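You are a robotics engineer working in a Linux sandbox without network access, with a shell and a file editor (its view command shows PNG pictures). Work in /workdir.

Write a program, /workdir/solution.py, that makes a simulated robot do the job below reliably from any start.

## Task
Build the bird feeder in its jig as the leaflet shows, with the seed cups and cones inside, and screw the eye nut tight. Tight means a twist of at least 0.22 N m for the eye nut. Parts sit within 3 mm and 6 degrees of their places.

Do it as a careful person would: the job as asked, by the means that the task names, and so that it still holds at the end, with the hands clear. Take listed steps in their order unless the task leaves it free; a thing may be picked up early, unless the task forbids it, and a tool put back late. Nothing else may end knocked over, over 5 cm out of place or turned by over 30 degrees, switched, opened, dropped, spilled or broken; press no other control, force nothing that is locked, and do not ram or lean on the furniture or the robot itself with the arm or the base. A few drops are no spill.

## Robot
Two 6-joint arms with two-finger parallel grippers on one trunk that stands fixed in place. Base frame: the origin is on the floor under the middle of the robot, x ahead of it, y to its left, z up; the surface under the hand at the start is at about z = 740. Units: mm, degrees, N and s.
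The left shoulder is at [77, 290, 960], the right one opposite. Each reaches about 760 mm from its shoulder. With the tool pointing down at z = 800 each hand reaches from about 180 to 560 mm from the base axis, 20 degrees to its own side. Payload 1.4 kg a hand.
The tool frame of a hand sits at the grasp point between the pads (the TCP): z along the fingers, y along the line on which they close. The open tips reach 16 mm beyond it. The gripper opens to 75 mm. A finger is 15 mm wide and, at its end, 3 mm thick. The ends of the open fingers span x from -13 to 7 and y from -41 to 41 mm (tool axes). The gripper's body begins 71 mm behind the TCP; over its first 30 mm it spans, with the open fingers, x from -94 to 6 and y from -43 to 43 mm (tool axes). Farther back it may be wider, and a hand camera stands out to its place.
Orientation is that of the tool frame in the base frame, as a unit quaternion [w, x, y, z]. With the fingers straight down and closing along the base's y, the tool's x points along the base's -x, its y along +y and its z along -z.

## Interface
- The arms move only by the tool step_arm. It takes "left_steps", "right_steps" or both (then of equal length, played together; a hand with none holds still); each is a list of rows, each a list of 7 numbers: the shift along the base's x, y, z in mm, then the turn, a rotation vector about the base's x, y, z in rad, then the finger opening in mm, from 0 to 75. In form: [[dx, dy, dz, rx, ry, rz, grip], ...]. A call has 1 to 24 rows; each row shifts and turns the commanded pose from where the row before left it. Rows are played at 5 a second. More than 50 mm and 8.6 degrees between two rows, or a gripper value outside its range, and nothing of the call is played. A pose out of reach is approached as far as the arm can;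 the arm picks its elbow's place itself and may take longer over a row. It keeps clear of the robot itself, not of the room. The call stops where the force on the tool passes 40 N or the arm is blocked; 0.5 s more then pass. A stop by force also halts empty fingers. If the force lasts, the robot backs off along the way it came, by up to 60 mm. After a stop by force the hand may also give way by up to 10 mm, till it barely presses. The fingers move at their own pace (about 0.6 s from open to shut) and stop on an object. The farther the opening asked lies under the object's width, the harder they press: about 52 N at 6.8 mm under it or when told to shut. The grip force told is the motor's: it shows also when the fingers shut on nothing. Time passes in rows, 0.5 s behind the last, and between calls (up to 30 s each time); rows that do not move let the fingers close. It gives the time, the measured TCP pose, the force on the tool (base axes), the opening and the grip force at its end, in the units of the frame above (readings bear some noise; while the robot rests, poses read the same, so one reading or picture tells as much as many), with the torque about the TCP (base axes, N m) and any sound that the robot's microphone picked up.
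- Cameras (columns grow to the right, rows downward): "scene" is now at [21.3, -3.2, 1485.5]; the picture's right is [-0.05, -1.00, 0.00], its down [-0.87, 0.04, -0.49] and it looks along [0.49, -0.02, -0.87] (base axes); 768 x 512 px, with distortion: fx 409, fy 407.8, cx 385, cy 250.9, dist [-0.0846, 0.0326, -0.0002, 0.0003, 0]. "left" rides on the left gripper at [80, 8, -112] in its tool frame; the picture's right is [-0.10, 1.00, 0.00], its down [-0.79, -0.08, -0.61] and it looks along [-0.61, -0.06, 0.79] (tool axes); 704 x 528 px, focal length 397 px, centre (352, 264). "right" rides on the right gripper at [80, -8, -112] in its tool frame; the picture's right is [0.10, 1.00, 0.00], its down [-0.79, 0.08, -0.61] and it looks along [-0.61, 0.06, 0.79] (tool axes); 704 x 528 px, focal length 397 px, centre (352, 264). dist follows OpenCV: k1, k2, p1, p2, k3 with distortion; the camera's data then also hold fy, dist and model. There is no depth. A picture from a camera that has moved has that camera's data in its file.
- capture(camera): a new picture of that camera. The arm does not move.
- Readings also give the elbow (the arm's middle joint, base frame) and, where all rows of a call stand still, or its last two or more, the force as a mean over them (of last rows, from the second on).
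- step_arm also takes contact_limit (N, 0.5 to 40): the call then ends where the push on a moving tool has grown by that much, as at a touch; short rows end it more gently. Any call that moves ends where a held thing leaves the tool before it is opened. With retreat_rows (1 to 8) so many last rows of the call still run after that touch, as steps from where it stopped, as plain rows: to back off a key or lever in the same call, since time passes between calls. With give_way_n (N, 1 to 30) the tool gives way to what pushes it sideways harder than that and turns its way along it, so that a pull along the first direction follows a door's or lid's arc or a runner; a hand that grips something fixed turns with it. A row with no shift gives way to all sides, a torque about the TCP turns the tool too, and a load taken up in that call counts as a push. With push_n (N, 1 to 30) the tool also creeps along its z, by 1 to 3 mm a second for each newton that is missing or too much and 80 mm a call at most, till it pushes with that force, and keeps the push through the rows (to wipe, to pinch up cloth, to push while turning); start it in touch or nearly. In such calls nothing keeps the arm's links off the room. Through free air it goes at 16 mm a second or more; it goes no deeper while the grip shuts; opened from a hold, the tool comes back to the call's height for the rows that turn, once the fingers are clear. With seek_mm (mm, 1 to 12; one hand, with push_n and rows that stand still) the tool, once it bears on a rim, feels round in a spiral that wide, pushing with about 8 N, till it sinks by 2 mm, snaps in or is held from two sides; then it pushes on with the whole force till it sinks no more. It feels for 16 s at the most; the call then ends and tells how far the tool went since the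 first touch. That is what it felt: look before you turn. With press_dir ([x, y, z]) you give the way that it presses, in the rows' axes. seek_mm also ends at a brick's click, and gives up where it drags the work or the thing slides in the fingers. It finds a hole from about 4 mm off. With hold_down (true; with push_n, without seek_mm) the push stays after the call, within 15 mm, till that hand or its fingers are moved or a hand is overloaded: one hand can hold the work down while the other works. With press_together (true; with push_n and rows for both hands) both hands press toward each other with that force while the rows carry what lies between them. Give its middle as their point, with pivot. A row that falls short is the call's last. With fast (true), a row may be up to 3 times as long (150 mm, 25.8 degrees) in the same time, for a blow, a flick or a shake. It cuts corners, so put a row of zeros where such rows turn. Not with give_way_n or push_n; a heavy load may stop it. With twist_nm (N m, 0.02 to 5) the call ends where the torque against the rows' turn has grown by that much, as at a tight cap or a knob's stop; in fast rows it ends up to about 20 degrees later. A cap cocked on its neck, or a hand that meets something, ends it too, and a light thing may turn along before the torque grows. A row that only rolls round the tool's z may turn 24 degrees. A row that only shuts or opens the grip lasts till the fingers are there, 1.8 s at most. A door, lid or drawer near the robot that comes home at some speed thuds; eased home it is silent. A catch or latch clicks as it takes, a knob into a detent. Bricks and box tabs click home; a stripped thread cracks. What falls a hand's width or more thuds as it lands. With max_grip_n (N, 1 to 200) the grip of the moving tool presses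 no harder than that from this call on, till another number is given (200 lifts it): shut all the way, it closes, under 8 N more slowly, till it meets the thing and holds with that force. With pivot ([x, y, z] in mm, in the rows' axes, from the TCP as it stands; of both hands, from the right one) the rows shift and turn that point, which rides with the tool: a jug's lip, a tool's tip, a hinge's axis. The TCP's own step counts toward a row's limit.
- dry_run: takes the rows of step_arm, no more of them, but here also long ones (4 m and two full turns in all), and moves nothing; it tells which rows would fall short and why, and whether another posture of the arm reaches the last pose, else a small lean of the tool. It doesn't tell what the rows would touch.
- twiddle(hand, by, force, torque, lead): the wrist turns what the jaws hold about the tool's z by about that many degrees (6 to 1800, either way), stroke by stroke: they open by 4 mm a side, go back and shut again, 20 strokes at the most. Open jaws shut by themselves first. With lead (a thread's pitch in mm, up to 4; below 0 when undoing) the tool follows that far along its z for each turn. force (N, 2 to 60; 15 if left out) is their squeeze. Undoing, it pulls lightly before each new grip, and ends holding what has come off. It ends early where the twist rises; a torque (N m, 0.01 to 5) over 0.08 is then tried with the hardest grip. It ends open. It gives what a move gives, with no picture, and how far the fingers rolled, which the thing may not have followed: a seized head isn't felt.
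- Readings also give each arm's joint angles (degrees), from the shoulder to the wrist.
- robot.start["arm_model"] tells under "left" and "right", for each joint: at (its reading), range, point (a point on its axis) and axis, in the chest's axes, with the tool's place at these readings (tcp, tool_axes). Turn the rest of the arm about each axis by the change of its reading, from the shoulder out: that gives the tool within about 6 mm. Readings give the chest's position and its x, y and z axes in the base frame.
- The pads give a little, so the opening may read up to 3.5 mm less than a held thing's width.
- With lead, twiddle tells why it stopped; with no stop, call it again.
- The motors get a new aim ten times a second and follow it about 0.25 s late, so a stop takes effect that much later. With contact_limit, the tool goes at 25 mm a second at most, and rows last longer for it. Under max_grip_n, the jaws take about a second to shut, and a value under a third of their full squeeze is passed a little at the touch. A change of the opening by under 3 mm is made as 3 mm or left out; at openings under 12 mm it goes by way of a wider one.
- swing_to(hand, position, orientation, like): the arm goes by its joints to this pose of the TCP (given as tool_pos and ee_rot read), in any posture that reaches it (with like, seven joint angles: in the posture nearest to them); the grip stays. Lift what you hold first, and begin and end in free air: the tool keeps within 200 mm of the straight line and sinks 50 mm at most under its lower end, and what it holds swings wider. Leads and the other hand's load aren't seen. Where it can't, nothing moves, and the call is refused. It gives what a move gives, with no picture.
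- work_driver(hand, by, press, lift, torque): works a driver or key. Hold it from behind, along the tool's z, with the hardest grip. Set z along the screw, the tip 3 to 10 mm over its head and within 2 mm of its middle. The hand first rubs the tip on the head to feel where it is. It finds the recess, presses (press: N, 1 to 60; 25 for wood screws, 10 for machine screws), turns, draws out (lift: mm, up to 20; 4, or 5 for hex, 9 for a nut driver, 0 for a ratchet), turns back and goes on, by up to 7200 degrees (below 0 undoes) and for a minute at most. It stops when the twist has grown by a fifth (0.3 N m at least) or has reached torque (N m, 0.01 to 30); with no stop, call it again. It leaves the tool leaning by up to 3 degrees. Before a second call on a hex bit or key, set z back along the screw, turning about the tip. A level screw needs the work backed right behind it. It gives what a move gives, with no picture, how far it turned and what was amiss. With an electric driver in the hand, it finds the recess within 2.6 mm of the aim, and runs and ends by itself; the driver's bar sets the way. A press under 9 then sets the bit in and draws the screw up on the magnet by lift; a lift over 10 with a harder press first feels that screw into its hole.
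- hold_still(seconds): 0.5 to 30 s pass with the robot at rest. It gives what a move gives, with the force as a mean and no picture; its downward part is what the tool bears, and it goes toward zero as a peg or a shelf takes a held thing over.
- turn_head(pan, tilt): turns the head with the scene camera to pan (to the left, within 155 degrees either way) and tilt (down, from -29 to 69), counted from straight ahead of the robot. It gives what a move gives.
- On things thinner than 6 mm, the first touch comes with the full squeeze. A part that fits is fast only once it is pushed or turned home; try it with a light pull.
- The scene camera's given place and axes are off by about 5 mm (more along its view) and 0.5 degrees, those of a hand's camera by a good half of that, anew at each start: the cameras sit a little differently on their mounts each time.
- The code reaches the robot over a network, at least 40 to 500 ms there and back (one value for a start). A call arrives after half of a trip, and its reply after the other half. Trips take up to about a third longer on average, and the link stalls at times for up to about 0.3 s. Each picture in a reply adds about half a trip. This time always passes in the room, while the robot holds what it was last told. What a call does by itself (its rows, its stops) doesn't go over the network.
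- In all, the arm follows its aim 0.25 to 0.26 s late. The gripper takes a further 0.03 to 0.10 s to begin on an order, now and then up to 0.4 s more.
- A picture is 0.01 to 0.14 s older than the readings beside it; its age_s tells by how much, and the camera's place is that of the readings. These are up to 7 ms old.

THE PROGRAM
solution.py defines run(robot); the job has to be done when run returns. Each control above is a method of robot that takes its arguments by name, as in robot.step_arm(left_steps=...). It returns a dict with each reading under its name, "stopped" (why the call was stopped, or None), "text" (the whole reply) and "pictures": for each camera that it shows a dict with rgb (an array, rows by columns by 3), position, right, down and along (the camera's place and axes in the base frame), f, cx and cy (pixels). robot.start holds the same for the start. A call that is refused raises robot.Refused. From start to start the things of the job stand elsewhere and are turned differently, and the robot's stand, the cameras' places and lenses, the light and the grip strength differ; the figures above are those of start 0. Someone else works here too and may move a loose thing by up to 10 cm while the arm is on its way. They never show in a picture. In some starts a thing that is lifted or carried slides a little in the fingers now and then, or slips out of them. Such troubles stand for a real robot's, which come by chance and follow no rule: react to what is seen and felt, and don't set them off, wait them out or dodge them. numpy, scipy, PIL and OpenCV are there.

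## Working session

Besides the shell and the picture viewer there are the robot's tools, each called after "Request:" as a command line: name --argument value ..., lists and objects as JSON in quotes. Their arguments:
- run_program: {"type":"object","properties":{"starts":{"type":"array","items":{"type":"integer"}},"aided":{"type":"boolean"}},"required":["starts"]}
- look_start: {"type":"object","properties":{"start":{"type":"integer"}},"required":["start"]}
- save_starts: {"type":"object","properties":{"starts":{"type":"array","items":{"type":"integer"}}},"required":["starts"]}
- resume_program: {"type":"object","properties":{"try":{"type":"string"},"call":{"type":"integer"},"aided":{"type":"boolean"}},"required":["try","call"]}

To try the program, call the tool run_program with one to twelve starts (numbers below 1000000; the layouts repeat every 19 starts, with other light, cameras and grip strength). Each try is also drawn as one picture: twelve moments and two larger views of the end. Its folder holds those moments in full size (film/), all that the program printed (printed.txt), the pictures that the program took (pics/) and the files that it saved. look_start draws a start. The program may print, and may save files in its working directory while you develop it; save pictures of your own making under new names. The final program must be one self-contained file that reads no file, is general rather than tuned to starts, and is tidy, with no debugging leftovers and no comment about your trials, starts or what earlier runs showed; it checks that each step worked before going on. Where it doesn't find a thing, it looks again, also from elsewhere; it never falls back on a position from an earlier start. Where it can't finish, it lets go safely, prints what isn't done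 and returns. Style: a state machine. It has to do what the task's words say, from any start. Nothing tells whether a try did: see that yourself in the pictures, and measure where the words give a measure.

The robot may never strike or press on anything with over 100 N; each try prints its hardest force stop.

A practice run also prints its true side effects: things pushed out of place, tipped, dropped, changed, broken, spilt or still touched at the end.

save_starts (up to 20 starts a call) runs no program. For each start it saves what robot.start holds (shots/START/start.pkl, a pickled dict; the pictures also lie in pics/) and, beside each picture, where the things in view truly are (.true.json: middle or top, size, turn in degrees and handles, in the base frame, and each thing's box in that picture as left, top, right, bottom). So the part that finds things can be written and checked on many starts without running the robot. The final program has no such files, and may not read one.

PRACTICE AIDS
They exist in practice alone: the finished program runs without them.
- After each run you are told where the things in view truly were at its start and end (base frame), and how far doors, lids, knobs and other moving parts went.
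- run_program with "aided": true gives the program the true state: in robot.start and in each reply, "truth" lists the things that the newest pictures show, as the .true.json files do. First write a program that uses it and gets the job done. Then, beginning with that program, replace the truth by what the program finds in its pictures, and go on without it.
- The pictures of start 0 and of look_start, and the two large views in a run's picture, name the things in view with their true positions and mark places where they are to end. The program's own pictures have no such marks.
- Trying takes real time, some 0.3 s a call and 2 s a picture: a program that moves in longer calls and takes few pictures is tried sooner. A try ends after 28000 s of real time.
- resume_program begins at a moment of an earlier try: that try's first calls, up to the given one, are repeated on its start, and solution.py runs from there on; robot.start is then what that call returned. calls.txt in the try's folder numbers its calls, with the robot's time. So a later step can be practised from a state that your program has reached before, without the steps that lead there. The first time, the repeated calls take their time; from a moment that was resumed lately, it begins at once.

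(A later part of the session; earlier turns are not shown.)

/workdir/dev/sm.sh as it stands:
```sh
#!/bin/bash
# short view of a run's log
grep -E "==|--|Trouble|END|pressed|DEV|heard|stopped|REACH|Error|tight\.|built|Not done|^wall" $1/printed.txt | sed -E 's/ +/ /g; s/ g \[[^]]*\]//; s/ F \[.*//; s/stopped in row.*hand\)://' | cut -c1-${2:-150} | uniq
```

```bash
cd /workdir; cat src/g_find.py
```

```text
# ---------------------------------------------------------------- finding loose parts

@dataclass(eq=False)
class Part(Body):
    """A part of the kit.

    It is free after the travel against the way; it has a seat once it is in, and a holder while it is carried.
    """
    kind: Kind = None
    travel: float = 0.0
    way: tuple = (0, 0, -1)
    seat: Seat = None
    holder: Arm = None
    in_hand: np.ndarray = None
    gripped: np.ndarray = None
    width: float = 0.0

    def grip(self, arm, in_hand):
        self.holder, self.width, self.traced, self.in_hand, self.gripped = arm, arm.width, False, in_hand, in_hand

    def expect_in_hand(self, tool):
        """Sets where the part is to be expected in the tool; it can slide along the pads and pivot on them, and little else."""
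        strayed = twist_between(np.eye(4), self.in_hand @ inverse(self.gripped))
        self.pose = tool @ nudged(np.eye(4), strayed * (1, 0.5, 1, 0.5, 1, 0.5)) @ self.gripped
        rows = lever(self.pose[:3, 3] - tool[:3, 3]) @ np.kron(np.eye(2), tool[:3, :3])
        self.cov = rows @ spread((1.4, 0.45, 1.4), (0.9, 2, 0.9)) @ rows.T


def likeness(features, tones):
    return np.max([np.exp(-0.5 * (((features - np.float32(mean)) / np.float32(size)) ** 2).sum(-1)) for mean, size in tones], axis=0)


def tone_features(view):
    logs = np.log(cv2.GaussianBlur(view.rgb, (0, 0), 0.8) + 8)
    light = logs.mean(2)
    busy = cv2.GaussianBlur(abs(light - cv2.GaussianBlur(light, (0, 0), 2)), (0, 0), 2)
    return np.dstack([logs[..., 0] - logs[..., 1], logs[..., 1] - logs[..., 2], busy])


class Scan:
    """What a located picture shows besides the bodies that are known."""

    def __init__(self, view, tint):
        self.view, self.bodies, self.maps = view, [], {}
        self.features = tone_features(view) - tint
        self.plain = likeness(self.features, BACKGROUND)
        angles = 2 * np.pi * np.arange(View.BINS) / View.BINS
        self.lines = np.einsum("khw,kc->hwc", view.edge_map(0.5), np.float32([np.cos(angles), np.sin(angles)]).T / 360)
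        self.depth = np.full(view.size[::-1], np.inf, np.float32)
        self.free = np.ones(view.size[::-1], np.float32)

    def copy(self, parts):
        """The same scan with these parts known too."""
        twin = copy.copy(self)
        twin.lines, twin.free = self.lines.copy(), self.free.copy()
        twin.explain([Body(part.shape, part.pose) for part in parts])
        return twin

    def explain(self, bodies):
        """Takes these bodies' edges and colours out of what is to be searched."""
        view, eye = self.view, self.view.pose[:3, 3]
        self.bodies, self.maps = self.bodies + bodies, {}
        columns, rows = np.meshgrid(*[np.arange(1.5, size, 4) for size in view.size])
        rays, depth = view.rays(np.c_[columns.ravel(), rows.ravel()]), np.full(columns.size, np.inf, np.float32)
        for body in bodies:
            if body.shape is not MAT:
                near, axes = rays_near(eye, rays, apply(body.pose, body.shape.centre), body.shape.radius), body.pose[:3, :3]
                depth[near] = np.minimum(depth[near], body.shape.cast((eye - body.pose[:3, 3]) @ axes, rays[near] @ axes))
        depth = cv2.resize(depth.reshape(columns.shape), view.size, interpolation=cv2.INTER_NEAREST)
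        self.depth = np.minimum(self.depth, depth)
        self.free[cv2.dilate(np.isfinite(depth).astype(np.uint8), np.ones((5, 5))) > 0] = 0
        known = np.zeros(view.size[::-1], np.uint8)
        column, row = Trace(view, self.bodies, [body for body in bodies if body.traced], 1).pixels.round().astype(int).T
        known[row, column] = 1
        self.lines[cv2.dilate(known, np.ones((5, 5))) > 0] = 0

    def sharpness(self, points):
        """In how many pixels a square millimetre shows at each of the points."""
        pixels, depth = self.view.project(points), np.linalg.norm(points - self.view.pose[:3, 3], axis=1)
        column, row = pixels.astype(int).clip(0, self.view.size - 1).T
        return self.view.inside(pixels, 15) * (depth < self.depth[row, column] + 4) * (self.view.focal[0] / depth) ** 2

    def layers(self, kind, blur):
        """For each pixel: the edge direction (doubled), how well the colour suits the kind, and the free depth."""
        if (kind, blur) not in self.maps:
            colour = np.log((likeness(self.features, kind.tones) + 0.1) / (0.7 * self.plain + 0.16)) / 2
            colour = np.minimum(colour, self.free)
            self.maps[kind, blur] = cv2.copyMakeBorder(
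                np.dstack([cv2.GaussianBlur(self.lines, (0, 0), blur) * blur ** 0.7, cv2.GaussianBlur(colour, (0, 0), blur),
                           self.depth])[2:-2, 2:-2], 2, 2, 2, 2, cv2.BORDER_CONSTANT, value=0).astype(np.float32)
        return self.maps[kind, blur]

    def read(self, layers, points):
        """The layers' values at these points (n x 3 x m, in the camera's frame), and whether the points can be seen."""
        view = self.view
        flat = points[:, :2] / np.maximum(points[:, 2:], 1)
        column, row = ((flat[:, k] * float(view.focal[k]) + float(view.middle[k]) + 0.5).clip(0, view.size[k] - 1).astype(np.int32)
                       for k in (0, 1))
        values = layers.reshape(-1, 4)[row * int(view.size[0]) + column]
        return values, (points ** 2).sum(1) < (values[..., 3] + 4) ** 2, flat

    def score(self, kind, poses, blur):
        """How strongly the picture speaks for a part of this kind at each of the poses; blur is in mm."""
        place, direction, first, second, smooth, inner = kind.template
        local = (inverse(self.view.pose) @ poses).astype(np.float32)
        axes, origin = local[:, :3, :3], local[:, :3, 3:]
        scale = self.view.focal[0] / max(self.view.pose[2, 3] - TABLE_HEIGHT, 150) / 1.15
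        layers = self.layers(kind, max(round(blur * scale), 1))
        values, seen, _ = self.read(layers, axes @ inner.T.astype(np.float32) + origin)
        scores = (values[..., 2] * seen).mean(1)
        rows = np.flatnonzero(seen.any(1))
        axes, origin = axes[rows], origin[rows]
        eye = -(origin.transpose(0, 2, 1) @ axes)[:, 0]
        facing = [(eye @ normal.T - (place * normal).sum(1)) / np.linalg.norm(eye, axis=1, keepdims=True) for normal in (first, second)]
        shown = np.where(smooth, abs(facing[0] + facing[1]) < 0.55, np.where(facing[0] * facing[1] < 0, 1, 0.4 * (facing[0] > 0)))
        values, seen, flat = self.read(layers, axes @ place.T + origin)
        heading = axes @ direction.T
        dx, dy = (heading[:, k] - flat[:, k] * heading[:, 2] for k in (0, 1))
        length = np.sqrt(dx * dx + dy * dy) + 1e-6
        agreement = (values[..., 0] * (dx * dx - dy * dy) + values[..., 1] * 2 * dx * dy) / length * np.where(smooth, 1, -1)
        scores[rows] += 1.5 * (shown * seen * (agreement - 0.12 * length)).sum(1) / (shown * length).sum(1)
        return scores * min(scale, 1.0) ** 0.5


class Floor:
    """The heights of the table and of what is known to lie on it."""

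    def __init__(self, kit, bodies):
        self.corner = kit[:2, 3] - (320, 800)
        cells = self.corner + 4 * np.stack(np.meshgrid(range(200), range(400), indexing="ij"), -1)
        on_mat = MAT.distance(apply(inverse(kit), np.c_[cells.reshape(-1, 2), np.full(80000, kit[2, 3] + MAT_TOP - 1)])) < 0
        self.heights = np.where(on_mat, MAT_TOP, TABLE_TOP).reshape(200, 400) + kit[2, 3]
        for body in bodies:
            points = apply(body.pose, body.shape.skin)
            np.maximum.at(self.heights, self.cells(points), points[:, 2])

    def cells(self, points):
        return tuple(((points[..., k] - self.corner[k]) / 4).round().astype(int).clip(0, size - 1) for k, size in enumerate((200, 400)))

    def settle(self, kind, rest, places, headings):
        """The poses in which a part comes to rest on what lies under it."""
        poses = np.tile(np.eye(4), (len(places), 1, 1))
        poses[:, :3, :3] = Rotation.from_rotvec(np.outer(headings, Z)).as_matrix()
        poses[:, :2, 3] = places[:, :2]
        lying = rest @ shift(*-kind.shape.centre)
        skin = apply(lying, kind.shape.skin)
        under = skin[skin[:, 2] < skin[:, 2].min() + 3]
        under = under[np.linspace(0, len(under) - 1, 40).astype(int)]
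        heights = self.heights[self.cells(under @ poses[:, :3, :3].transpose(0, 2, 1) + poses[:, None, :3, 3])] - under[:, 2]
        slopes = np.linspace(-0.2, 0.2, 17) if kind.long else np.zeros(1)
        lifts = (heights[:, None] - slopes[:, None] * under[:, 0]).max(2) + 4 * abs(slopes)
        poses[:, 2, 3] = lifts.min(1) - 4 * abs(slopes[lifts.argmin(1)])
        poses[:, :3, :3] = poses[:, :3, :3] @ Rotation.from_rotvec(np.outer(-slopes[lifts.argmin(1)], Y)).as_matrix()
        return poses @ lying

    def lay_flat(self, part):
        """Sets a part that seems to lie on level ground exactly on it; returns whether it does."""
        kind, middle = part.kind, apply(part.pose, part.shape.centre)
        heights = self.heights[self.cells(apply(part.pose, part.shape.skin))]
        up = max((part.pose[:3, :3] @ (rest @ twin)[2, :3] for rest in kind.rests for twin in kind.twins), key=lambda up: up[2])
        pose = nudged(part.pose, lever(part.pose[:3, 3] - middle) @ np.r_[0, 0, 0, np.cross(up, Z)])
        above = apply(pose, part.shape.corners)[:, 2].min() - heights.min()
        flat = np.percentile(heights, 90) < heights.min() + 1 and abs(above) < 6 and up[2] > (0.99 if kind.long else 0.96)
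        if flat:
            part.pose = moved(pose, -above * Z)
        return flat

    def free_places(self, kind, rests, kit):
        """Poses in which a part can be laid on the mat well away from all else, each with a cost."""
        level = self.heights - kit[2, 3] - MAT_TOP
        to_things, to_edge = (4 * cv2.distanceTransform(np.uint8(free), cv2.DIST_L2, 5) for free in (level < 1, level > -1))
        grid = apply(kit, np.array(list(itertools.product(range(-175, 140, 15), range(-390, 400, 15), [0]))))
        found = []
        for rank, rest in enumerate(rests):
            lying = rest @ shift(*-kind.shape.centre)
            skin = apply(lying, kind.shape.skin)
            rim = skin[ConvexHull(skin[:, :2]).vertices]
            rim = np.vstack([rim[::len(rim) // 12 + 1] * share for share in (1, 0.75, 0.5, 0.25)])
            for heading in (0,) if kind.round and not rank else range(0, 360, 30):
                cells = self.cells(grid[:, None] + apply(turn(Z, heading), rim))
                spare = np.minimum(to_things[cells].min(1), 8 * to_edge[cells].min(1))
                costs = np.where(spare > 18, 8 * np.exp(-spare / 30) + 3 * (rank > 0), np.inf)
                while costs.min() < np.inf:
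                    x, y, _ = grid[costs.argmin()]
                    found.append((costs.min(), shift(x, y, kit[2, 3] + MAT_TOP - skin[:, 2].min()) @ turn(Z, heading) @ lying))
                    costs[np.linalg.norm(grid[:, :2] - (x, y), axis=1) < (40 if kind.round and not rank else 150)] = np.inf
        return found


def resting_doubt(kind, pose):
    """The covariance of a part's pose when it was found lying there."""
    long = kind.long
    axis = np.outer(pose[:3, 0], pose[:3, 0]) * long
    cov = np.diag(np.r_[3, 3, 1.5 + 2 * long, np.radians([2, 2, 10 - 7 * long])] ** 2)
    cov[3:, 3:] += axis * np.radians(9) ** 2
    return cov


def guesses(scans, floor, kind, rest, places):
    """The likeliest poses for a part that lies in this way with its middle near one of the places, each with its score."""
    middles = np.c_[places[:, :2], floor.heights[floor.cells(places)] + np.ptp(apply(rest, kind.shape.skin)[:, 2]) / 2]
    appeal = np.zeros(len(places))
    for scan in scans:
        values, seen, _ = scan.read(scan.layers(kind, 3), apply(inverse(scan.view.pose), middles).T[None])
        appeal += (seen * values[..., 2])[0]
    spots = middles[np.argsort(-appeal - 0.25 * RNG.gumbel(size=len(appeal)))[:500]]
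    spots = np.repeat(spots, 8 if kind.long else 4, 0)
    headings = RNG.uniform(0, 2 * np.pi, len(spots))
    for blur in (5, 4, 3, 2, 1.5, 1.5):
        poses = floor.settle(kind, rest, spots, headings)
        scores = sum(scan.score(kind, poses, blur) for scan in scans)
        order, best = np.argsort(-scores), []
        while len(order) and len(best) < 20:
            near = np.linalg.norm(spots[order, :2] - spots[order[0], :2], axis=1) < 0.6 * kind.shape.radius + 8
            best += list(np.resize(order[near][:4], 4))
            order = order[~near]
        draws = RNG.standard_normal((25 * len(best), 4)) * (np.arange(25 * len(best))[:, None] % 25 > 0)
        spots, headings = np.repeat(spots[best], 25, 0), np.repeat(headings[best], 25)
        spots[:, :2] += blur * (0.7 * draws[:, :2] + 0.03 * kind.shape.radius * draws[:, 3:] * np.c_[np.cos(headings), np.sin(headings)])
        headings += draws[:, 2] * blur / kind.shape.radius * RNG.choice((1, 1, 5), len(spots))
    return [(scores[k], poses[k]) for k in best[::4]]


def fitted(scans, kind, pose):
    """A guess brought onto the pictures' edges: how strongly they speak for it, and the part."""
    part = Part(kind.shape, pose, resting_doubt(kind, pose), False, kind)
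    for widths in ((2.5, 1.8, 1.3), (1.3, 1, 1)):
        traces = [Trace(scan.view, [*scan.bodies, part], [part], 2) for scan in scans]
        cov = adjust(traces, [part], widths, priors={part: pose})[part]
    part.cov = cov + spread(1, 1.5)
    shares, counts = np.array([trace.support() for trace in traces]).T
    scores = [scan.score(kind, part.pose[None], 1.2)[0] for scan in scans]
    return sum(scores) + 2 * (shares - 0.35) @ counts / max(counts.max(), 1), part


def seeds_on_top(scans, pose):
    """Whether the top of a cup at this pose looks more like seeds than its bottom does."""
    disc, evidence = SPHERE * (10, 10, 0), 0
    for scan, (height, sign) in itertools.product(scans, ((37, 1), (0, -1))):
        points, eye = apply(pose @ shift(z=height), disc), scan.view.pose[:3, 3]
        pixels, sight = scan.view.project(points), eye - points[0]
        yellow = scan.view.sample(scan.features, pixels)[:, 1] - np.mean([mean[1] for mean, _ in PAPER])
        seen = in_sight(eye, points, scan.bodies) & scan.view.inside(pixels)
        evidence += sign * max(sign * sight @ pose[:3, 2], 0) / (sight @ sight) * (seen * yellow.clip(-0.1, 0.1)).mean()
    return evidence >= 0


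def edge_fits(scans, floor, kind, centre, rest, headings):
    """The poses near this centre in which a part's exact edges fit best, the best first."""
    options = []
    for heading in headings:
        pose = floor.settle(kind, rest, centre[None], np.array([heading]))[0]
        body, middle = Body(kind.shape, pose, resting_doubt(kind, pose)), apply(pose, kind.shape.centre)
        traces = [Trace(scan.view, [*scan.bodies, body], [body], 2) for scan in scans]
        twist = search(traces, [body], middle, lever(middle - pose[:3, 3]) @ body.cov @ lever(middle - pose[:3, 3]).T + spread((4, 4, 1), 0), 400)
        body.pose = nudged(pose, lever(pose[:3, 3] - middle) @ twist)
        adjust(traces, [body], (2, 1.4, 1, 1))
        shares, counts = np.array([trace.support() for trace in traces]).T
        options.append((shares @ counts / max(counts.sum(), 1), body.pose))
    return [pose for _, pose in sorted(options, key=lambda option: -option[0])]


def odd_roll(part):
    """How unusually a long part lies, from 0 (flat on a face) to 1 (upside down)."""
    up = np.abs(part.pose[2, 1:3])
    return 1.0 if part.pose[2, 2] < -0.7 and part.kind is not SLAT else up.min()


def refound(scans, lost):
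    """The score and the part that the pictures show best near where one was last known to be."""
    body = Body(lost.shape, lost.pose)
    traces = [Trace(scan.view, [*scan.bodies, body], [body], 2) for scan in scans]
    score, part = fitted(scans, lost.kind, nudged(lost.pose, search(traces, [body], lost.pose[:3, 3], spread(5, 5))))
    part.travel, part.way = lost.travel, lost.way
    return score, part


def best_guess(scans, floor, kind, places, lost):
    """The score and the part of this kind that the pictures show best, near the places or near one that was lost."""
    found = sorted((guess for rest in kind.rests for guess in guesses(scans, floor, kind, rest, places)), key=lambda guess: -guess[0])
    fits = sorted((fitted(scans, kind, pose) for _, pose in found[:16 if kind is NUT else 6]), key=lambda fit: -fit[0])
    centres = np.array([apply(part.pose, kind.shape.centre) for _, part in fits])
    if kind is NUT:
        apart = [centre for k, centre in enumerate(centres) if (np.linalg.norm(centres[:k] - centre, axis=1) > 12).all()]
        fits += [fitted(scans, kind, pose) for centre in apart[:4] for rest in kind.rests
                 for pose in edge_fits(scans, floor, kind, centre, rest, np.radians(range(0, 360, 24)))[:3]]
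    elif kind.long:
        heading = np.arctan2(*fits[0][1].pose[1::-1, 0])
        fits += [fitted(scans, kind, pose) for rest in kind.rests for pose in edge_fits(scans, floor, kind, centres[0], rest, [heading] * 3)]
    score, part = max(fits, key=lambda fit: fit[0] * (1 - 0.25 * kind.long * odd_roll(fit[1])))
    score, part = max([(score, part)] + [refound(scans, each) for each in lost if each.kind is kind], key=lambda fit: fit[0])
    for scan in scans:
        scan.maps.clear()
    if kind is CUP and part.pose[2, 2] < 0.7 and not seeds_on_top(scans, part.pose):
        part.pose = part.pose @ shift(z=36) @ turn(X, 180)
    return score, part
```

```bash
cd /workdir; dev/sm.sh runs/025_start108 170; ls runs/025_start108 | head -30
```

```text
 == take perch [-128 142 -17] for 0 call 24 cost 8.2 right z [ 0.6 0. -0.8] [ 0.6 0. -0.8] stop 0 sl 41 2s
 -- fit perch [-128 142 11] for 0 call 33 cost 2.6 right z [ 0.6 0. -0.8] [ 0.6 0. -0.8] stop 0 sl 42 0s
 END [ 0.4 -0.2 1.5] tilt [0.6 1.9 0.5]
 == take perch [-128 184 -17] for 1 call 52 cost 5.8 left z [ 0.6 0. -0.8] [ 0.6 0. -0.8] stop 0 sl 46 2s
 -- fit perch [-127 185 17] for 1 call 61 cost 3.8 left z [ 0.6 -0. -0.8] [ 0.6 0. -0.8] stop 0 sl 45 0s
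 END [ 0.3 -0.3 0.8] tilt [-0.1 1.9 0.1]
 == take perch [-128 226 -17] for 2 call 83 cost 3.9 left z [ 0.2 0. -1. ] [ 0.2 0. -1. ] stop 0 sl 37 2s
 -- fit perch [-128 227 16] for 2 call 92 cost 0.3 left z [ 0.2 -0. -1. ] [ 0.2 0. -1. ] stop 0 sl 37 0s
 END [-0.4 -0.3 2. ] tilt [-0.2 -1.8 -0.8]
 == take perch [-128 268 -17] for 3 call 113 cost 3.8 left z [ 0.2 0. -1. ] [ 0.2 0. -1. ] stop 0 sl 48 1s
 -- fit perch [-126 267 17] for 3 call 122 cost 0.2 left z [ 0.2 -0. -1. ] [ 0.2 -0. -1. ] stop 0 sl 49 0s
 END [-0.4 -0.1 1.7] tilt [ 0. -1.9 -0.9]
 pressed [-3.3 -5.7 21.3] [-1.2 0. 4. ]
 END [-0.5 -0.1 1.4] tilt [-0.1 -1.9 -0.8]
 == take seed cup [-20 471 -38] for 4 call 150 cost 8.1 left z [ 0.3 -0.4 -0.9] [ 0. -0.5 -0.9] stop 0 sl 3 3s
 -- fit seed cup [-19 470 -5] for 4 call 160 cost 7.3 left z [ 0.3 -0.4 -0.9] [-0. -0.5 -0.9] stop 0 sl 3 0s
 END [-0.4 1.7 -0.1] tilt [-1.9 -0.5 -0. ]
 == take seed cup [-130 476 -37] for 5 call 181 cost 3.3 left z [-0.1 0.1 -1. ] [ 0.1 0.1 -1. ] stop 0 sl 22 4s
 -- fit seed cup [-128 477 -6] for 5 call 192 cost 2.1 left z [-0.1 0.1 -1. ] [ 0.1 0.1 -1. ] stop 0 sl 21 0s
 END [-0.4 -0.4 -0.6] tilt [ 0.2 0. -0. ]
 == take cone [-147 -132 -31] for 6 call 214 cost 4.3 right z [ 0. 0.8 -0.6] [ 0.5 0.5 -0.6] stop 0 sl 55 2s
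Trouble: the cone is not seen where it should be.
 == take cone [-185 -64 -30] for 6 call 234 cost 4.2 left z [-0.2 -0.2 -0.9] [ 0.3 0.2 -0.9] stop 0 sl 9 1s
 -- fit cone [-186 -67 9] for 6 call 243 cost 2.6 left z [-0.2 -0.2 -1. ] [ 0.3 0.2 -0.9] stop 0 sl 9 0s
 -- fit cone [-23 -31 51] for 6 call 246 cost 3.6 left z [ 0.3 0.2 -0.9] [ 0.4 0.2 -0.9] stop 0 sl 10 0s
 END [-1.1 0.6 -7. ] tilt [-0.7 -2.3 0. ]
Trouble: the cone is not quite in its seat.
 == take cone [ 1 -44 7] for 6 call 279 cost 7.2 right z [ 0.4 0.7 -0.6] [ 0.5 0.5 -0.6] stop 0 sl 55 1s
 == take cone [ 3 -40 0] for 6 call 284 cost 8.2 right z [ 0.8 0.3 -0.4] [ 0.5 0.5 -0.6] stop 0 sl 55 1s
 -- set_down cone [ 11 -39 43] for 6 call 294 cost 28.1 right z [ 0.9 0.3 -0.4] [ 0.8 0. -0.6] stop 24 sl 54 0s
Trouble: no way was found to take the cone.
Not done: put in the cone; put in the cone; put in the gable; put in the gable; put in the side rail; put in the side rail; put in the ridge beam; put in the roof slat; p
DEV SKIP 6
Trouble: no way was found to take the cone.
Not done: put in the cone; put in the gable; put in the gable; put in the side rail; put in the side rail; put in the ridge beam; put in the roof slat; put in the roof sl
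DEV SKIP 7
 == take gable [ 40 -150 -14] for 8 call 500 cost 3.2 right z [ 0.6 0. -0.8] [ 0.6 0. -0.8] stop 0 sl 37 1s
 -- fit gable [ 39 -150 25] for 8 call 510 cost 1.6 right z [ 0.6 0. -0.8] [ 0.6 -0. -0.8] stop 0 sl 37 0s
 END [ 0.2 -0.3 -0.9 0.2 -0.3 -0.9] tilt [ 0. -0. -0.]
 == take gable [ 40 -200 -14] for 9 call 529 cost 1.2 right z [ 0.5 0. -0.9] [ 0.5 0. -0.9] stop 0 sl 51 0s
 -- fit gable [ 39 -201 26] for 9 call 539 cost 0.6 right z [ 0.5 -0. -0.9] [ 0.5 -0. -0.9] stop 0 sl 50 0s
 END [ 0.2 0.5 -0.4 0.2 0.6 -0.4] tilt [-0.2 -0. -0.1]
 == take side rail [ 40 -255 -7] for 10 call 567 cost 16.6 right z [ 0.3 0. -0.9] [ 0. 0.3 -0.9] stop 0 sl 59 RELAY 4s
 -- set_down side rail [ 41 -255 23] for 10 call 576 cost 14.9 right z [ 0.4 0. -0.9] [-0. 0.4 -0.9] stop 0 sl 59 RELAY 2s
 == take side rail [-174 0 -17] for 10 call 589 cost 8.4 left z [-0. -0.7 -0.8] [ 0. -0.6 -0.8] stop 0 sl 14 1s
 -- fit side rail [-173 -10 14] for 10 call 600 cost 5.7 left z [ 0. -0.6 -0.8] [ 0. -0.6 -0.8] stop 0 sl 14 0s
 END [ 0.9 1.4 -0.1 0.3 1.4 0.3] tilt [0.1 0. 0.2]
 == take side rail [ 40 -305 -7] for 11 call 657 cost 2.8 right z [ 0.3 0. -0.9] [-0. 0.3 -0.9] stop 0 sl 38 2s
 -- fit side rail [ 41 -305 26] for 11 call 667 cost 1.5 right z [ 0.3 -0. -0.9] [-0. 0.3 -0.9] stop 0 sl 38 0s
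 END [-1.3 -0.1 -0.1 -1.2 -0.1 0.1] tilt [ 0.1 -3.8 -0. ]
 pressed [ 2. -1.3 0.9] [-2.4 -2.3 4.2]
 END [-1.4 0. -0.2 -1.3 0. 0.1] tilt [ 0.1 -3.7 -0. ]
 == take ridge beam [ 59 -381 -12] for 12 call 702 cost 4.6 right z [ 0.6 -0.3 -0.7] [-0. 0.8 -0.6] stop 0 sl 36 1s
 -- fit ridge beam [ 61 -381 19] for 12 call 714 cost 2.1 right z [ 0.6 -0.3 -0.7] [-0. 0.8 -0.6] stop 0 sl 35 0s
 END [-0.4 0.1 0.3 -0.3 0.1 0.1] tilt [-0.1 0.2 -0. ]
 == take roof slat [ 40 142 -18] for 13 call 760 cost 5.1 left z [ 0.3 0. -0.9] [ 0.4 -0.3 -0.9] stop 0.0 sl 57 2s
 -- fit roof slat [ 42 142 70] for 13 call 770 cost 0.5 left z [ 0.3 0. -0.9] [ 0.4 -0.4 -0.9] stop 0.0 sl 58 0s
 END [ 0.3 -0.4 -0.3 0.8 -0.4 -1.2] tilt [-0.3 0.4 -0.2]
 == take roof slat [ 40 202 -18] for 14 call 806 cost 13.9 left z [ 0.2 0. -1. ] [ 0.5 -0.9 -0.1] stop 0.0 sl 13 HANDOVER 5s
 -- hand_over roof slat [ 43 201 13] for 14 call 815 cost 11.7 left z [ 0.2 0. -1. ] [ 0.5 -0.9 -0.1] stop 0.0 sl 13 HANDOVER 2s
 -- fit roof slat [-106 -74 259] for 14 call 834 cost 7.3 right z [ 0.8 0.6 -0.2] [-0.1 0.9 -0.3] stop 0.0 sl 14 0s
 END [-0.9 -0.6 -1.5 -0.4 -0.6 -1.7] tilt [-0.1 -4.1 -0.2]
 pressed [-2. -2.3 0.8] [5.3 1.3 5.2]
 END [-0.9 -0.1 -0.5 -6.3 -0.2 -1.2] tilt [-0.2 -0.2 2. ]
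 pressed [-0.5 -1.5 1.8] [3. 0.4 5.3]
 END [-1.2 -0.1 -0.5 -8. -0.3 -1.3] tilt [-0.3 -0.2 2.5]
Trouble: the roof slat is not quite in its seat.
 == take roof slat [56 0 89] for 14 call 886 cost 13.9 right z [-0.1 0.9 -0.3] [-0.1 0.9 -0.3] stop 0.0 sl 15 0s
Trouble: no way was found to take the roof slat.
Not done: put in the roof slat; put in the roof slat; put in the roof slat; put in the ridge board; put in the spacer; put in the eye nut; tighten the eye nut.
DEV SKIP 14
Trouble: no way was found to take the roof slat.
Not done: put in the roof slat; put in the roof slat; put in the ridge board; put in the spacer; put in the eye nut; tighten the eye nut.
DEV SKIP 15
Trouble: no way was found to take the roof slat.
Not done: put in the roof slat; put in the ridge board; put in the spacer; put in the eye nut; tighten the eye nut.
wall 4982 {'step_arm': 3569, 'capture': 598} cpu 726 MB 487
calls.txt
film
film.png
log.pkl
pics
printed.txt
solution.py
```

```bash
cd /workdir; grep -n "survey" runs/025_start108/printed.txt | cut -c1-420; awk '/for 6 call 214/,/DEV SKIP 6/' runs/025_start108/printed.txt | sed -E 's/ +/ /g' | cut -c1-170 | head -90
```

```text
5:   survey [(' beam', 4.9, 59, -381, -12, 5), ('d cup', 4.3, -20, 471, -38, 2), ('board', 4.1, 40, 384, -23, 4), ('pacer', 3.5, -86, -286, -24, 1), ('cone', 3.1, -147, -132, -31, 1), ('cone', 2.5, -185, -64, -30, 2), ('d cup', 2.5, -130, 476, -37, 1), ('e nut', 2.3, -137, -426, -22, 98)] missing [] 17s
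129:   survey [(' beam', 4.9, 59, -381, -12, 5), ('board', 4.1, 40, 384, -23, 4), ('pacer', 3.5, -86, -286, -24, 1), ('cone', 2.5, -185, -64, -30, 2), ('e nut', 2.3, -137, -426, -22, 98), ('cone', 2.6, -152, -179, -9, 97)] missing [] 1s
157:   survey [(' beam', 4.9, 59, -381, -12, 5), ('board', 4.1, 40, 384, -23, 4), ('pacer', 3.5, -86, -286, -24, 1), ('cone', 2.5, 1, -44, 7, 2), ('e nut', 2.3, -137, -426, -22, 98), ('cone', 2.6, -152, -179, -9, 97)] missing [] 0s
174:   survey [(' beam', 4.9, 59, -381, -12, 5), ('board', 4.1, 40, 384, -23, 4), ('pacer', 3.5, -86, -286, -24, 1), ('cone', 2.5, 105, -95, -32, 3), ('e nut', 2.3, -137, -426, -22, 98), ('cone', 2.6, -152, -179, -9, 97)] missing [] 0s
180:   survey [(' beam', 4.9, 59, -381, -12, 5), ('board', 4.1, 40, 384, -23, 4), ('pacer', 3.5, -86, -286, -24, 1), ('cone', 2.5, 105, -95, -32, 3), ('e nut', 2.3, -137, -426, -22, 98), ('cone', 2.6, -152, -179, -9, 97)] missing [] 0s
186:   survey [(' beam', 4.9, 59, -381, -12, 5), ('board', 4.1, 40, 384, -23, 4), ('pacer', 3.5, -86, -286, -24, 1), ('cone', 2.5, 105, -95, -32, 3), ('e nut', 2.3, -137, -426, -22, 98), ('cone', 2.6, -152, -179, -9, 97)] missing [] 0s
192:   survey [(' beam', 4.9, 59, -381, -12, 5), ('board', 4.1, 40, 384, -23, 4), ('pacer', 3.5, -86, -286, -24, 1), ('cone', 2.5, 105, -95, -32, 3), ('e nut', 2.3, -137, -426, -22, 98), ('cone', 2.6, -152, -179, -9, 97)] missing [] 0s
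198:   survey [(' beam', 4.9, 59, -381, -12, 5), ('board', 4.1, 40, 384, -23, 4), ('pacer', 3.5, -86, -286, -24, 1), ('cone', 2.5, 105, -95, -32, 3), ('e nut', 2.3, -137, -426, -22, 98), ('cone', 2.6, -152, -179, -9, 97)] missing [] 0s
206:   survey [(' beam', 4.9, 59, -381, -12, 5), ('board', 4.1, 40, 384, -23, 4), ('pacer', 3.5, -86, -286, -24, 1), ('cone', 2.5, 105, -95, -32, 3), ('e nut', 2.3, -137, -426, -22, 98), ('cone', 2.6, -152, -179, -9, 97)] missing [] 0s
212:   survey [(' beam', 4.9, 59, -381, -12, 5), ('board', 4.1, 40, 384, -23, 4), ('pacer', 3.5, -86, -286, -24, 1), ('cone', 2.5, 105, -95, -32, 3), ('e nut', 2.3, -137, -426, -22, 98), ('cone', 2.6, -152, -179, -9, 97)] missing [] 0s
218:   survey [(' beam', 4.9, 59, -381, -12, 5), ('board', 4.1, 40, 384, -23, 4), ('pacer', 3.5, -86, -286, -24, 1), ('cone', 2.5, 105, -95, -32, 3), ('e nut', 2.3, -137, -426, -22, 98), ('cone', 2.6, -152, -179, -9, 97)] missing [] 0s
224:   survey [(' beam', 4.9, 59, -381, -12, 5), ('board', 4.1, 40, 384, -23, 4), ('pacer', 3.5, -86, -286, -24, 1), ('cone', 2.5, 105, -95, -32, 3), ('e nut', 2.3, -137, -426, -22, 98), ('cone', 2.6, -152, -179, -9, 97)] missing [] 0s
230:   survey [(' beam', 4.9, 59, -381, -12, 5), ('board', 4.1, 40, 384, -23, 4), ('pacer', 3.5, -86, -286, -24, 1), ('cone', 2.5, 105, -95, -32, 3), ('e nut', 2.3, -137, -426, -22, 98), ('cone', 2.6, -152, -179, -9, 97)] missing [] 0s
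236:   survey [(' beam', 4.9, 59, -381, -12, 5), ('board', 4.1, 40, 384, -23, 4), ('pacer', 3.5, -86, -286, -24, 1), ('cone', 2.5, 105, -95, -32, 3), ('e nut', 2.3, -137, -426, -22, 98), ('cone', 2.6, -152, -179, -9, 97)] missing [] 0s
242:   survey [(' beam', 4.9, 59, -381, -12, 5), ('board', 4.1, 40, 384, -23, 4), ('pacer', 3.5, -86, -286, -24, 1), ('cone', 2.5, 105, -95, -32, 3), ('e nut', 2.3, -137, -426, -22, 98), ('cone', 2.6, -152, -179, -9, 97)] missing [] 0s
248:   survey [(' beam', 4.9, 59, -381, -12, 5), ('board', 4.1, 40, 384, -23, 4), ('pacer', 3.5, -86, -286, -24, 1), ('cone', 2.5, 105, -95, -32, 3), ('e nut', 2.3, -137, -426, -22, 98), ('cone', 2.6, -152, -179, -9, 97)] missing [] 0s
254:   survey [(' beam', 4.9, 59, -381, -12, 5), ('board', 4.1, 40, 384, -23, 4), ('pacer', 3.5, -86, -286, -24, 1), ('cone', 2.5, 105, -95, -32, 3), ('e nut', 2.3, -137, -426, -22, 98), ('cone', 2.6, -152, -179, -9, 97)] missing [] 0s
262:   survey [(' beam', 4.9, 59, -381, -12, 5), ('board', 4.1, 40, 384, -23, 4), ('pacer', 3.5, -86, -286, -24, 1), ('cone', 2.5, 105, -95, -32, 3), ('e nut', 2.3, -137, -426, -22, 98), ('cone', 2.6, -152, -179, -9, 97)] missing [] 0s
478:   survey [(' slat', 0.0, 56, 0, 89, 158), ('board', 4.1, 40, 384, -23, 4), ('pacer', 3.5, -86, -286, -24, 1), ('cone', 2.6, -152, -179, -9, 97), ('cone', 3.0, 103, -95, -30, 2), ('e nut', 2.1, -138, -426, -21, 93)] missing [] 5s
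486:   survey [(' slat', 0.0, 52, 0, 85, 158), ('board', 4.1, 40, 384, -23, 4), ('pacer', 3.5, -86, -286, -24, 1), ('cone', 2.6, -152, -179, -9, 97), ('cone', 3.0, 103, -95, -30, 2), ('e nut', 2.1, -138, -426, -21, 93)] missing [] 0s
492:   survey [(' slat', 0.0, 52, 0, 85, 158), ('board', 4.1, 40, 384, -23, 4), ('pacer', 3.5, -86, -286, -24, 1), ('cone', 2.6, -152, -179, -9, 97), ('cone', 3.0, 103, -95, -30, 2), ('e nut', 2.1, -138, -426, -21, 93)] missing [] 0s
498:   survey [(' slat', 0.0, 52, 0, 85, 158), ('board', 4.1, 40, 384, -23, 4), ('pacer', 3.5, -86, -286, -24, 1), ('cone', 2.6, -152, -179, -9, 97), ('cone', 3.0, 103, -95, -30, 2), ('e nut', 2.1, -138, -426, -21, 93)] missing [] 0s
504:   survey [(' slat', 0.0, 52, 0, 85, 158), ('board', 4.1, 40, 384, -23, 4), ('pacer', 3.5, -86, -286, -24, 1), ('cone', 2.6, -152, -179, -9, 97), ('cone', 3.0, 103, -95, -30, 2), ('e nut', 2.1, -138, -426, -21, 93)] missing [] 0s
510:   survey [(' slat', 0.0, 52, 0, 85, 158), ('board', 4.1, 40, 384, -23, 4), ('pacer', 3.5, -86, -286, -24, 1), ('cone', 2.6, -152, -179, -9, 97), ('cone', 3.0, 103, -95, -30, 2), ('e nut', 2.1, -138, -426, -21, 93)] missing [] 0s
516:   survey [(' slat', 0.0, 52, 0, 85, 158), ('board', 4.1, 40, 384, -23, 4), ('pacer', 3.5, -86, -286, -24, 1), ('cone', 2.6, -152, -179, -9, 97), ('cone', 3.0, 103, -95, -30, 2), ('e nut', 2.1, -138, -426, -21, 93)] missing [] 0s
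522:   survey [(' slat', 0.0, 52, 0, 85, 158), ('board', 4.1, 40, 384, -23, 4), ('pacer', 3.5, -86, -286, -24, 1), ('cone', 2.6, -152, -179, -9, 97), ('cone', 3.0, 103, -95, -30, 2), ('e nut', 2.1, -138, -426, -21, 93)] missing [] 0s
530:   survey [(' slat', 0.0, 52, 0, 85, 158), ('board', 4.1, 40, 384, -23, 4), ('pacer', 3.5, -86, -286, -24, 1), ('cone', 2.6, -152, -179, -9, 97), ('cone', 3.0, 103, -95, -30, 2), ('e nut', 2.1, -138, -426, -21, 93)] missing [] 0s
536:   survey [(' slat', 0.0, 52, 0, 85, 158), ('board', 4.1, 40, 384, -23, 4), ('pacer', 3.5, -86, -286, -24, 1), ('cone', 2.6, -152, -179, -9, 97), ('cone', 3.0, 103, -95, -30, 2), ('e nut', 2.1, -138, -426, -21, 93)] missing [] 0s
542:   survey [(' slat', 0.0, 52, 0, 85, 158), ('board', 4.1, 40, 384, -23, 4), ('pacer', 3.5, -86, -286, -24, 1), ('cone', 2.6, -152, -179, -9, 97), ('cone', 3.0, 103, -95, -30, 2), ('e nut', 2.1, -138, -426, -21, 93)] missing [] 0s
548:   survey [(' slat', 0.0, 52, 0, 85, 158), ('board', 4.1, 40, 384, -23, 4), ('pacer', 3.5, -86, -286, -24, 1), ('cone', 2.6, -152, -179, -9, 97), ('cone', 3.0, 103, -95, -30, 2), ('e nut', 2.1, -138, -426, -21, 93)] missing [] 0s
554:   survey [(' slat', 0.0, 52, 0, 85, 158), ('board', 4.1, 40, 384, -23, 4), ('pacer', 3.5, -86, -286, -24, 1), ('cone', 2.6, -152, -179, -9, 97), ('cone', 3.0, 103, -95, -30, 2), ('e nut', 2.1, -138, -426, -21, 93)] missing [] 0s
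560:   survey [(' slat', 0.0, 52, 0, 85, 158), ('board', 4.1, 40, 384, -23, 4), ('pacer', 3.5, -86, -286, -24, 1), ('cone', 2.6, -152, -179, -9, 97), ('cone', 3.0, 103, -95, -30, 2), ('e nut', 2.1, -138, -426, -21, 93)] missing [] 0s
566:   survey [(' slat', 0.0, 52, 0, 85, 158), ('board', 4.1, 40, 384, -23, 4), ('pacer', 3.5, -86, -286, -24, 1), ('cone', 2.6, -152, -179, -9, 97), ('cone', 3.0, 103, -95, -30, 2), ('e nut', 2.1, -138, -426, -21, 93)] missing [] 0s
572:   survey [(' slat', 0.0, 52, 0, 85, 158), ('board', 4.1, 40, 384, -23, 4), ('pacer', 3.5, -86, -286, -24, 1), ('cone', 2.6, -152, -179, -9, 97), ('cone', 3.0, 103, -95, -30, 2), ('e nut', 2.1, -138, -426, -21, 93)] missing [] 0s
578:   survey [(' slat', 0.0, 52, 0, 85, 158), ('board', 4.1, 40, 384, -23, 4), ('pacer', 3.5, -86, -286, -24, 1), ('cone', 2.6, -152, -179, -9, 97), ('cone', 3.0, 103, -95, -30, 2), ('e nut', 2.1, -138, -426, -21, 93)] missing [] 0s
586:   survey [(' slat', 0.0, 52, 0, 85, 158), ('board', 4.1, 40, 384, -23, 4), ('pacer', 3.5, -86, -286, -24, 1), ('cone', 2.6, -152, -179, -9, 97), ('cone', 3.0, 103, -95, -30, 2), ('e nut', 2.1, -138, -426, -21, 93)] missing [] 0s
592:   survey [(' slat', 0.0, 52, 0, 85, 158), ('board', 4.1, 40, 384, -23, 4), ('pacer', 3.5, -86, -286, -24, 1), ('cone', 2.6, -152, -179, -9, 97), ('cone', 3.0, 103, -95, -30, 2), ('e nut', 2.1, -138, -426, -21, 93)] missing [] 0s
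598:   survey [(' slat', 0.0, 52, 0, 85, 158), ('board', 4.1, 40, 384, -23, 4), ('pacer', 3.5, -86, -286, -24, 1), ('cone', 2.6, -152, -179, -9, 97), ('cone', 3.0, 103, -95, -30, 2), ('e nut', 2.1, -138, -426, -21, 93)] missing [] 0s
604:   survey [(' slat', 0.0, 52, 0, 85, 158), ('board', 4.1, 40, 384, -23, 4), ('pacer', 3.5, -86, -286, -24, 1), ('cone', 2.6, -152, -179, -9, 97), ('cone', 3.0, 103, -95, -30, 2), ('e nut', 2.1, -138, -426, -21, 93)] missing [] 0s
610:   survey [(' slat', 0.0, 52, 0, 85, 158), ('board', 4.1, 40, 384, -23, 4), ('pacer', 3.5, -86, -286, -24, 1), ('cone', 2.6, -152, -179, -9, 97), ('cone', 3.0, 103, -95, -30, 2), ('e nut', 2.1, -138, -426, -21, 93)] missing [] 0s
616:   survey [(' slat', 0.0, 52, 0, 85, 158), ('board', 4.1, 40, 384, -23, 4), ('pacer', 3.5, -86, -286, -24, 1), ('cone', 2.6, -152, -179, -9, 97), ('cone', 3.0, 103, -95, -30, 2), ('e nut', 2.1, -138, -426, -21, 93)] missing [] 0s
622:   survey [(' slat', 0.0, 52, 0, 85, 158), ('board', 4.1, 40, 384, -23, 4), ('pacer', 3.5, -86, -286, -24, 1), ('cone', 2.6, -152, -179, -9, 97), ('cone', 3.0, 103, -95, -30, 2), ('e nut', 2.1, -138, -426, -21, 93)] missing [] 0s
628:   survey [(' slat', 0.0, 52, 0, 85, 158), ('board', 4.1, 40, 384, -23, 4), ('pacer', 3.5, -86, -286, -24, 1), ('cone', 2.6, -152, -179, -9, 97), ('cone', 3.0, 103, -95, -30, 2), ('e nut', 2.1, -138, -426, -21, 93)] missing [] 0s
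634:   survey [(' slat', 0.0, 52, 0, 85, 158), ('board', 4.1, 40, 384, -23, 4), ('pacer', 3.5, -86, -286, -24, 1), ('cone', 2.6, -152, -179, -9, 97), ('cone', 3.0, 103, -95, -30, 2), ('e nut', 2.1, -138, -426, -21, 93)] missing [] 0s
 == take cone [-147 -132 -31] for 6 call 214 cost 4.3 right g [ 5.4 0. 22.9] z [ 0. 0.8 -0.6] [ 0.5 0.5 -0.6] stop 0 sl 55 2s
 look r#219 d1.2/0.2 | [-5.3 -1.9 -2.3 0. -2.3 -0. ] s0.46
 look r#221 d0.7/0.1 | [0. 0. 0. 0. 0. 0.] s0.40
Trouble: the cone is not seen where it should be.
 look l#228 d1.0/0.2
 look l#230 d0.4/0.2
 look r#232 d1.0/0.2
 look r#234 d0.3/0.3
 survey [(' beam', 4.9, 59, -381, -12, 5), ('board', 4.1, 40, 384, -23, 4), ('pacer', 3.5, -86, -286, -24, 1), ('cone', 2.5, -185, -64, -30, 2), ('e nut', 2.3, -137, -426
 == take cone [-185 -64 -30] for 6 call 234 cost 4.2 left g [-0.8 0. 26.1] z [-0.2 -0.2 -0.9] [ 0.3 0.2 -0.9] stop 0 sl 9 1s
 look l#237 d0.8/0.1 | [ 0.4 -1.5 9.3 0.2 -2.4 -0.1] s0.71
 look l#239 d1.1/0.2 | [-1.1 -0.7 -1.1 0.3 -0.1 0. ] s0.67
 shut [-0.5 0.5 -0.8 0.2 -0.1 -0.3] 34.8 36 [-0.8 1.1 0.9]
 look l#243 d0.3/0.1 | [-0.6 0.1 0.1 -0.2 -0.1 0. ] s0.56
 -- fit cone [-186 -67 9] for 6 call 243 cost 2.6 left g [ 0.1 -0.6 25.5] z [-0.2 -0.2 -1. ] [ 0.3 0.2 -0.9] stop 0 sl 9 0s
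 look l#246 d1.3/0.3 | [-0.2 -2.1 2.9 -2.5 4.6 -0.1] s0.56
 -- fit cone [-23 -31 51] for 6 call 246 cost 3.6 left g [ 0.2 -0.7 22.7] z [ 0.3 0.2 -0.9] [ 0.4 0.2 -0.9] stop 0 sl 10 0s
 look l#248 d1.3/0.1 | [-1.1 0.6 1.1 0.2 0.4 0. ] s0.60
 look l#251 d2.1/0.2 | [-1.9 0.7 -8.2 3.6 -3.7 0. ] s0.59
 hover [ -0.2 -0.2 -15.5] tilt [-0.1 0.1 0. ] F [-0.9 0.7 -0.1]
 down [ 0.9 -1.1 -8.8] tilt [0.4 0.1 0.1] F [ 1.7 -1.7 -0.1]
 look l#254 d2.3/0.2 | [-0. 1.9 -0.9 -0.1 -0. 0. ] s0.61
 seen [ 1. 0.7 -8. ] tilt [0.4 0.1 0.1] F [ 1.7 -1.7 -0.1]
 push 0 [-1.7 1.9 -3.8] tilt [-0.6 -0.8 -0.2] F [-0.1 -2.8 5.3]
 push 0 [-2.3 2.1 -3.5] tilt [-0.5 -1. -0.3] F [-2.6 1.8 4.2]
 push 3 [-1.1 0.9 -3.3] tilt [-0.3 -0.5 0.1] F [ 2.1 -2.5 6.9]
 push 7 [-0.3 0.6 -2.3] tilt [-0.2 0.1 0. ] F [ 0. -1.4 8.6]
 push 11 [ 0.1 0.2 -0.5] tilt [-0.1 0.3 -0.6] F [ 0.7 -2. 11.9]
 home [-0.4 0.7 -1.4] tilt [ 0.1 -0.4 -0.2] F [ 1.4 -2.7 5.7]
 look l#265 d1.5/0.2 | [-0. -0.3 4.2 0.8 -1.5 0. ] s0.79
 END [-1.1 0.6 -7. ] tilt [-0.7 -2.3 0. ] F [ 1.5 -1.6 -1.8]
Trouble: the cone is not quite in its seat.
 look l#273 d0.9/0.3
 look l#275 d0.5/0.2
 look r#277 d1.0/0.1
 look r#279 d0.2/0.2
 survey [(' beam', 4.9, 59, -381, -12, 5), ('board', 4.1, 40, 384, -23, 4), ('pacer', 3.5, -86, -286, -24, 1), ('cone', 2.5, 1, -44, 7, 2), ('e nut', 2.3, -137, -426, -22
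 == take cone [ 1 -44 7] for 6 call 279 cost 7.2 right g [ 5.4 0. 22.9] z [ 0.4 0.7 -0.6] [ 0.5 0.5 -0.6] stop 0 sl 55 1s
 look r#282 d1.0/0.3 | [ 1.5 4.3 -6.7 12.7 -7.8 0.4] s0.59
 == take cone [ 3 -40 0] for 6 call 284 cost 8.2 right g [ 5.4 0. 22.9] z [ 0.8 0.3 -0.4] [ 0.5 0.5 -0.6] stop 0 sl 55 1s
 look r#287 d1.0/0.2 | [ 5.4 -0.5 -0.4 -5.1 -1.8 -1.4] s0.55
 look r#289 d2.4/0.3 | [ 3.3 1.9 0.9 1. -2.1 -0.1] s0.48
 shut [-1.2 0.3 0.1 0. -0.2 0.1] 34.2 36 [ 0.7 0.3 -0.9]
 look r#294 d1.0/0.3 | [-0.1 -0.8 2. -1.4 0.7 -0.2] s0.50
 -- set_down cone [ 11 -39 43] for 6 call 294 cost 28.1 right g [ 5.5 -4.3 19.4] z [ 0.9 0.3 -0.4] [ 0.8 0. -0.6] stop 24 sl 54 0s
 look r#296 d0.9/0.4 | [ 1.8 -0. -0.2 0. -0.2 -0. ] s0.54
 look r#298 d0.7/0.1 | [ 1.9 0.2 0.1 -0.4 -0.8 0. ] s0.56
 look r#304 d0.2/0.3 | [-19.6 -5.1 -1.7 1.7 2.9 0. ] s0.56
Trouble: no way was found to take the cone.
 look l#312 d0.9/0.3
 look l#314 d0.5/0.3
 look r#316 d0.7/0.2
 look r#318 d0.6/0.3
 survey [(' beam', 4.9, 59, -381, -12, 5), ('board', 4.1, 40, 384, -23, 4), ('pacer', 3.5, -86, -286, -24, 1), ('cone', 2.5, 105, -95, -32, 3), ('e nut', 2.3, -137, -426,
Trouble: no way was found to take the cone.
 look l#325 d0.7/0.1
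 look l#327 d0.3/0.2
 look r#329 d0.9/0.2
 look r#331 d0.7/0.1
 survey [(' beam', 4.9, 59, -381, -12, 5), ('board', 4.1, 40, 384, -23, 4), ('pacer', 3.5, -86, -286, -24, 1), ('cone', 2.5, 105, -95, -32, 3), ('e nut', 2.3, -137, -426,
Trouble: no way was found to take the cone.
 look l#338 d0.9/0.2
 look l#340 d0.4/0.2
 look r#342 d1.1/0.2
 look r#344 d0.4/0.2
 survey [(' beam', 4.9, 59, -381, -12, 5), ('board', 4.1, 40, 384, -23, 4), ('pacer', 3.5, -86, -286, -24, 1), ('cone', 2.5, 105, -95, -32, 3), ('e nut', 2.3, -137, -426,
Trouble: no way was found to take the cone.
 look l#351 d0.6/0.3
 look l#353 d0.3/0.2
 look r#355 d0.7/0.2
 look r#357 d0.3/0.2
 survey [(' beam', 4.9, 59, -381, -12, 5), ('board', 4.1, 40, 384, -23, 4), ('pacer', 3.5, -86, -286, -24, 1), ('cone', 2.5, 105, -95, -32, 3), ('e nut', 2.3, -137, -426,
Trouble: no way was found to take the cone.
 look l#364 d0.5/0.2
 look l#366 d0.2/0.2
 look r#368 d0.9/0.0
 look r#370 d0.6/0.2
 survey [(' beam', 4.9, 59, -381, -12, 5), ('board', 4.1, 40, 384, -23, 4), ('pacer', 3.5, -86, -286, -24, 1), ('cone', 2.5, 105, -95, -32, 3), ('e nut', 2.3, -137, -426,
Trouble: no way was found to take the cone.
Not done: put in the cone; put in the cone; put in the gable; put in the gable; put in the side rail; put in the side rail; put in the ridge beam; put in the roof slat; p
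DEV SKIP 6
```

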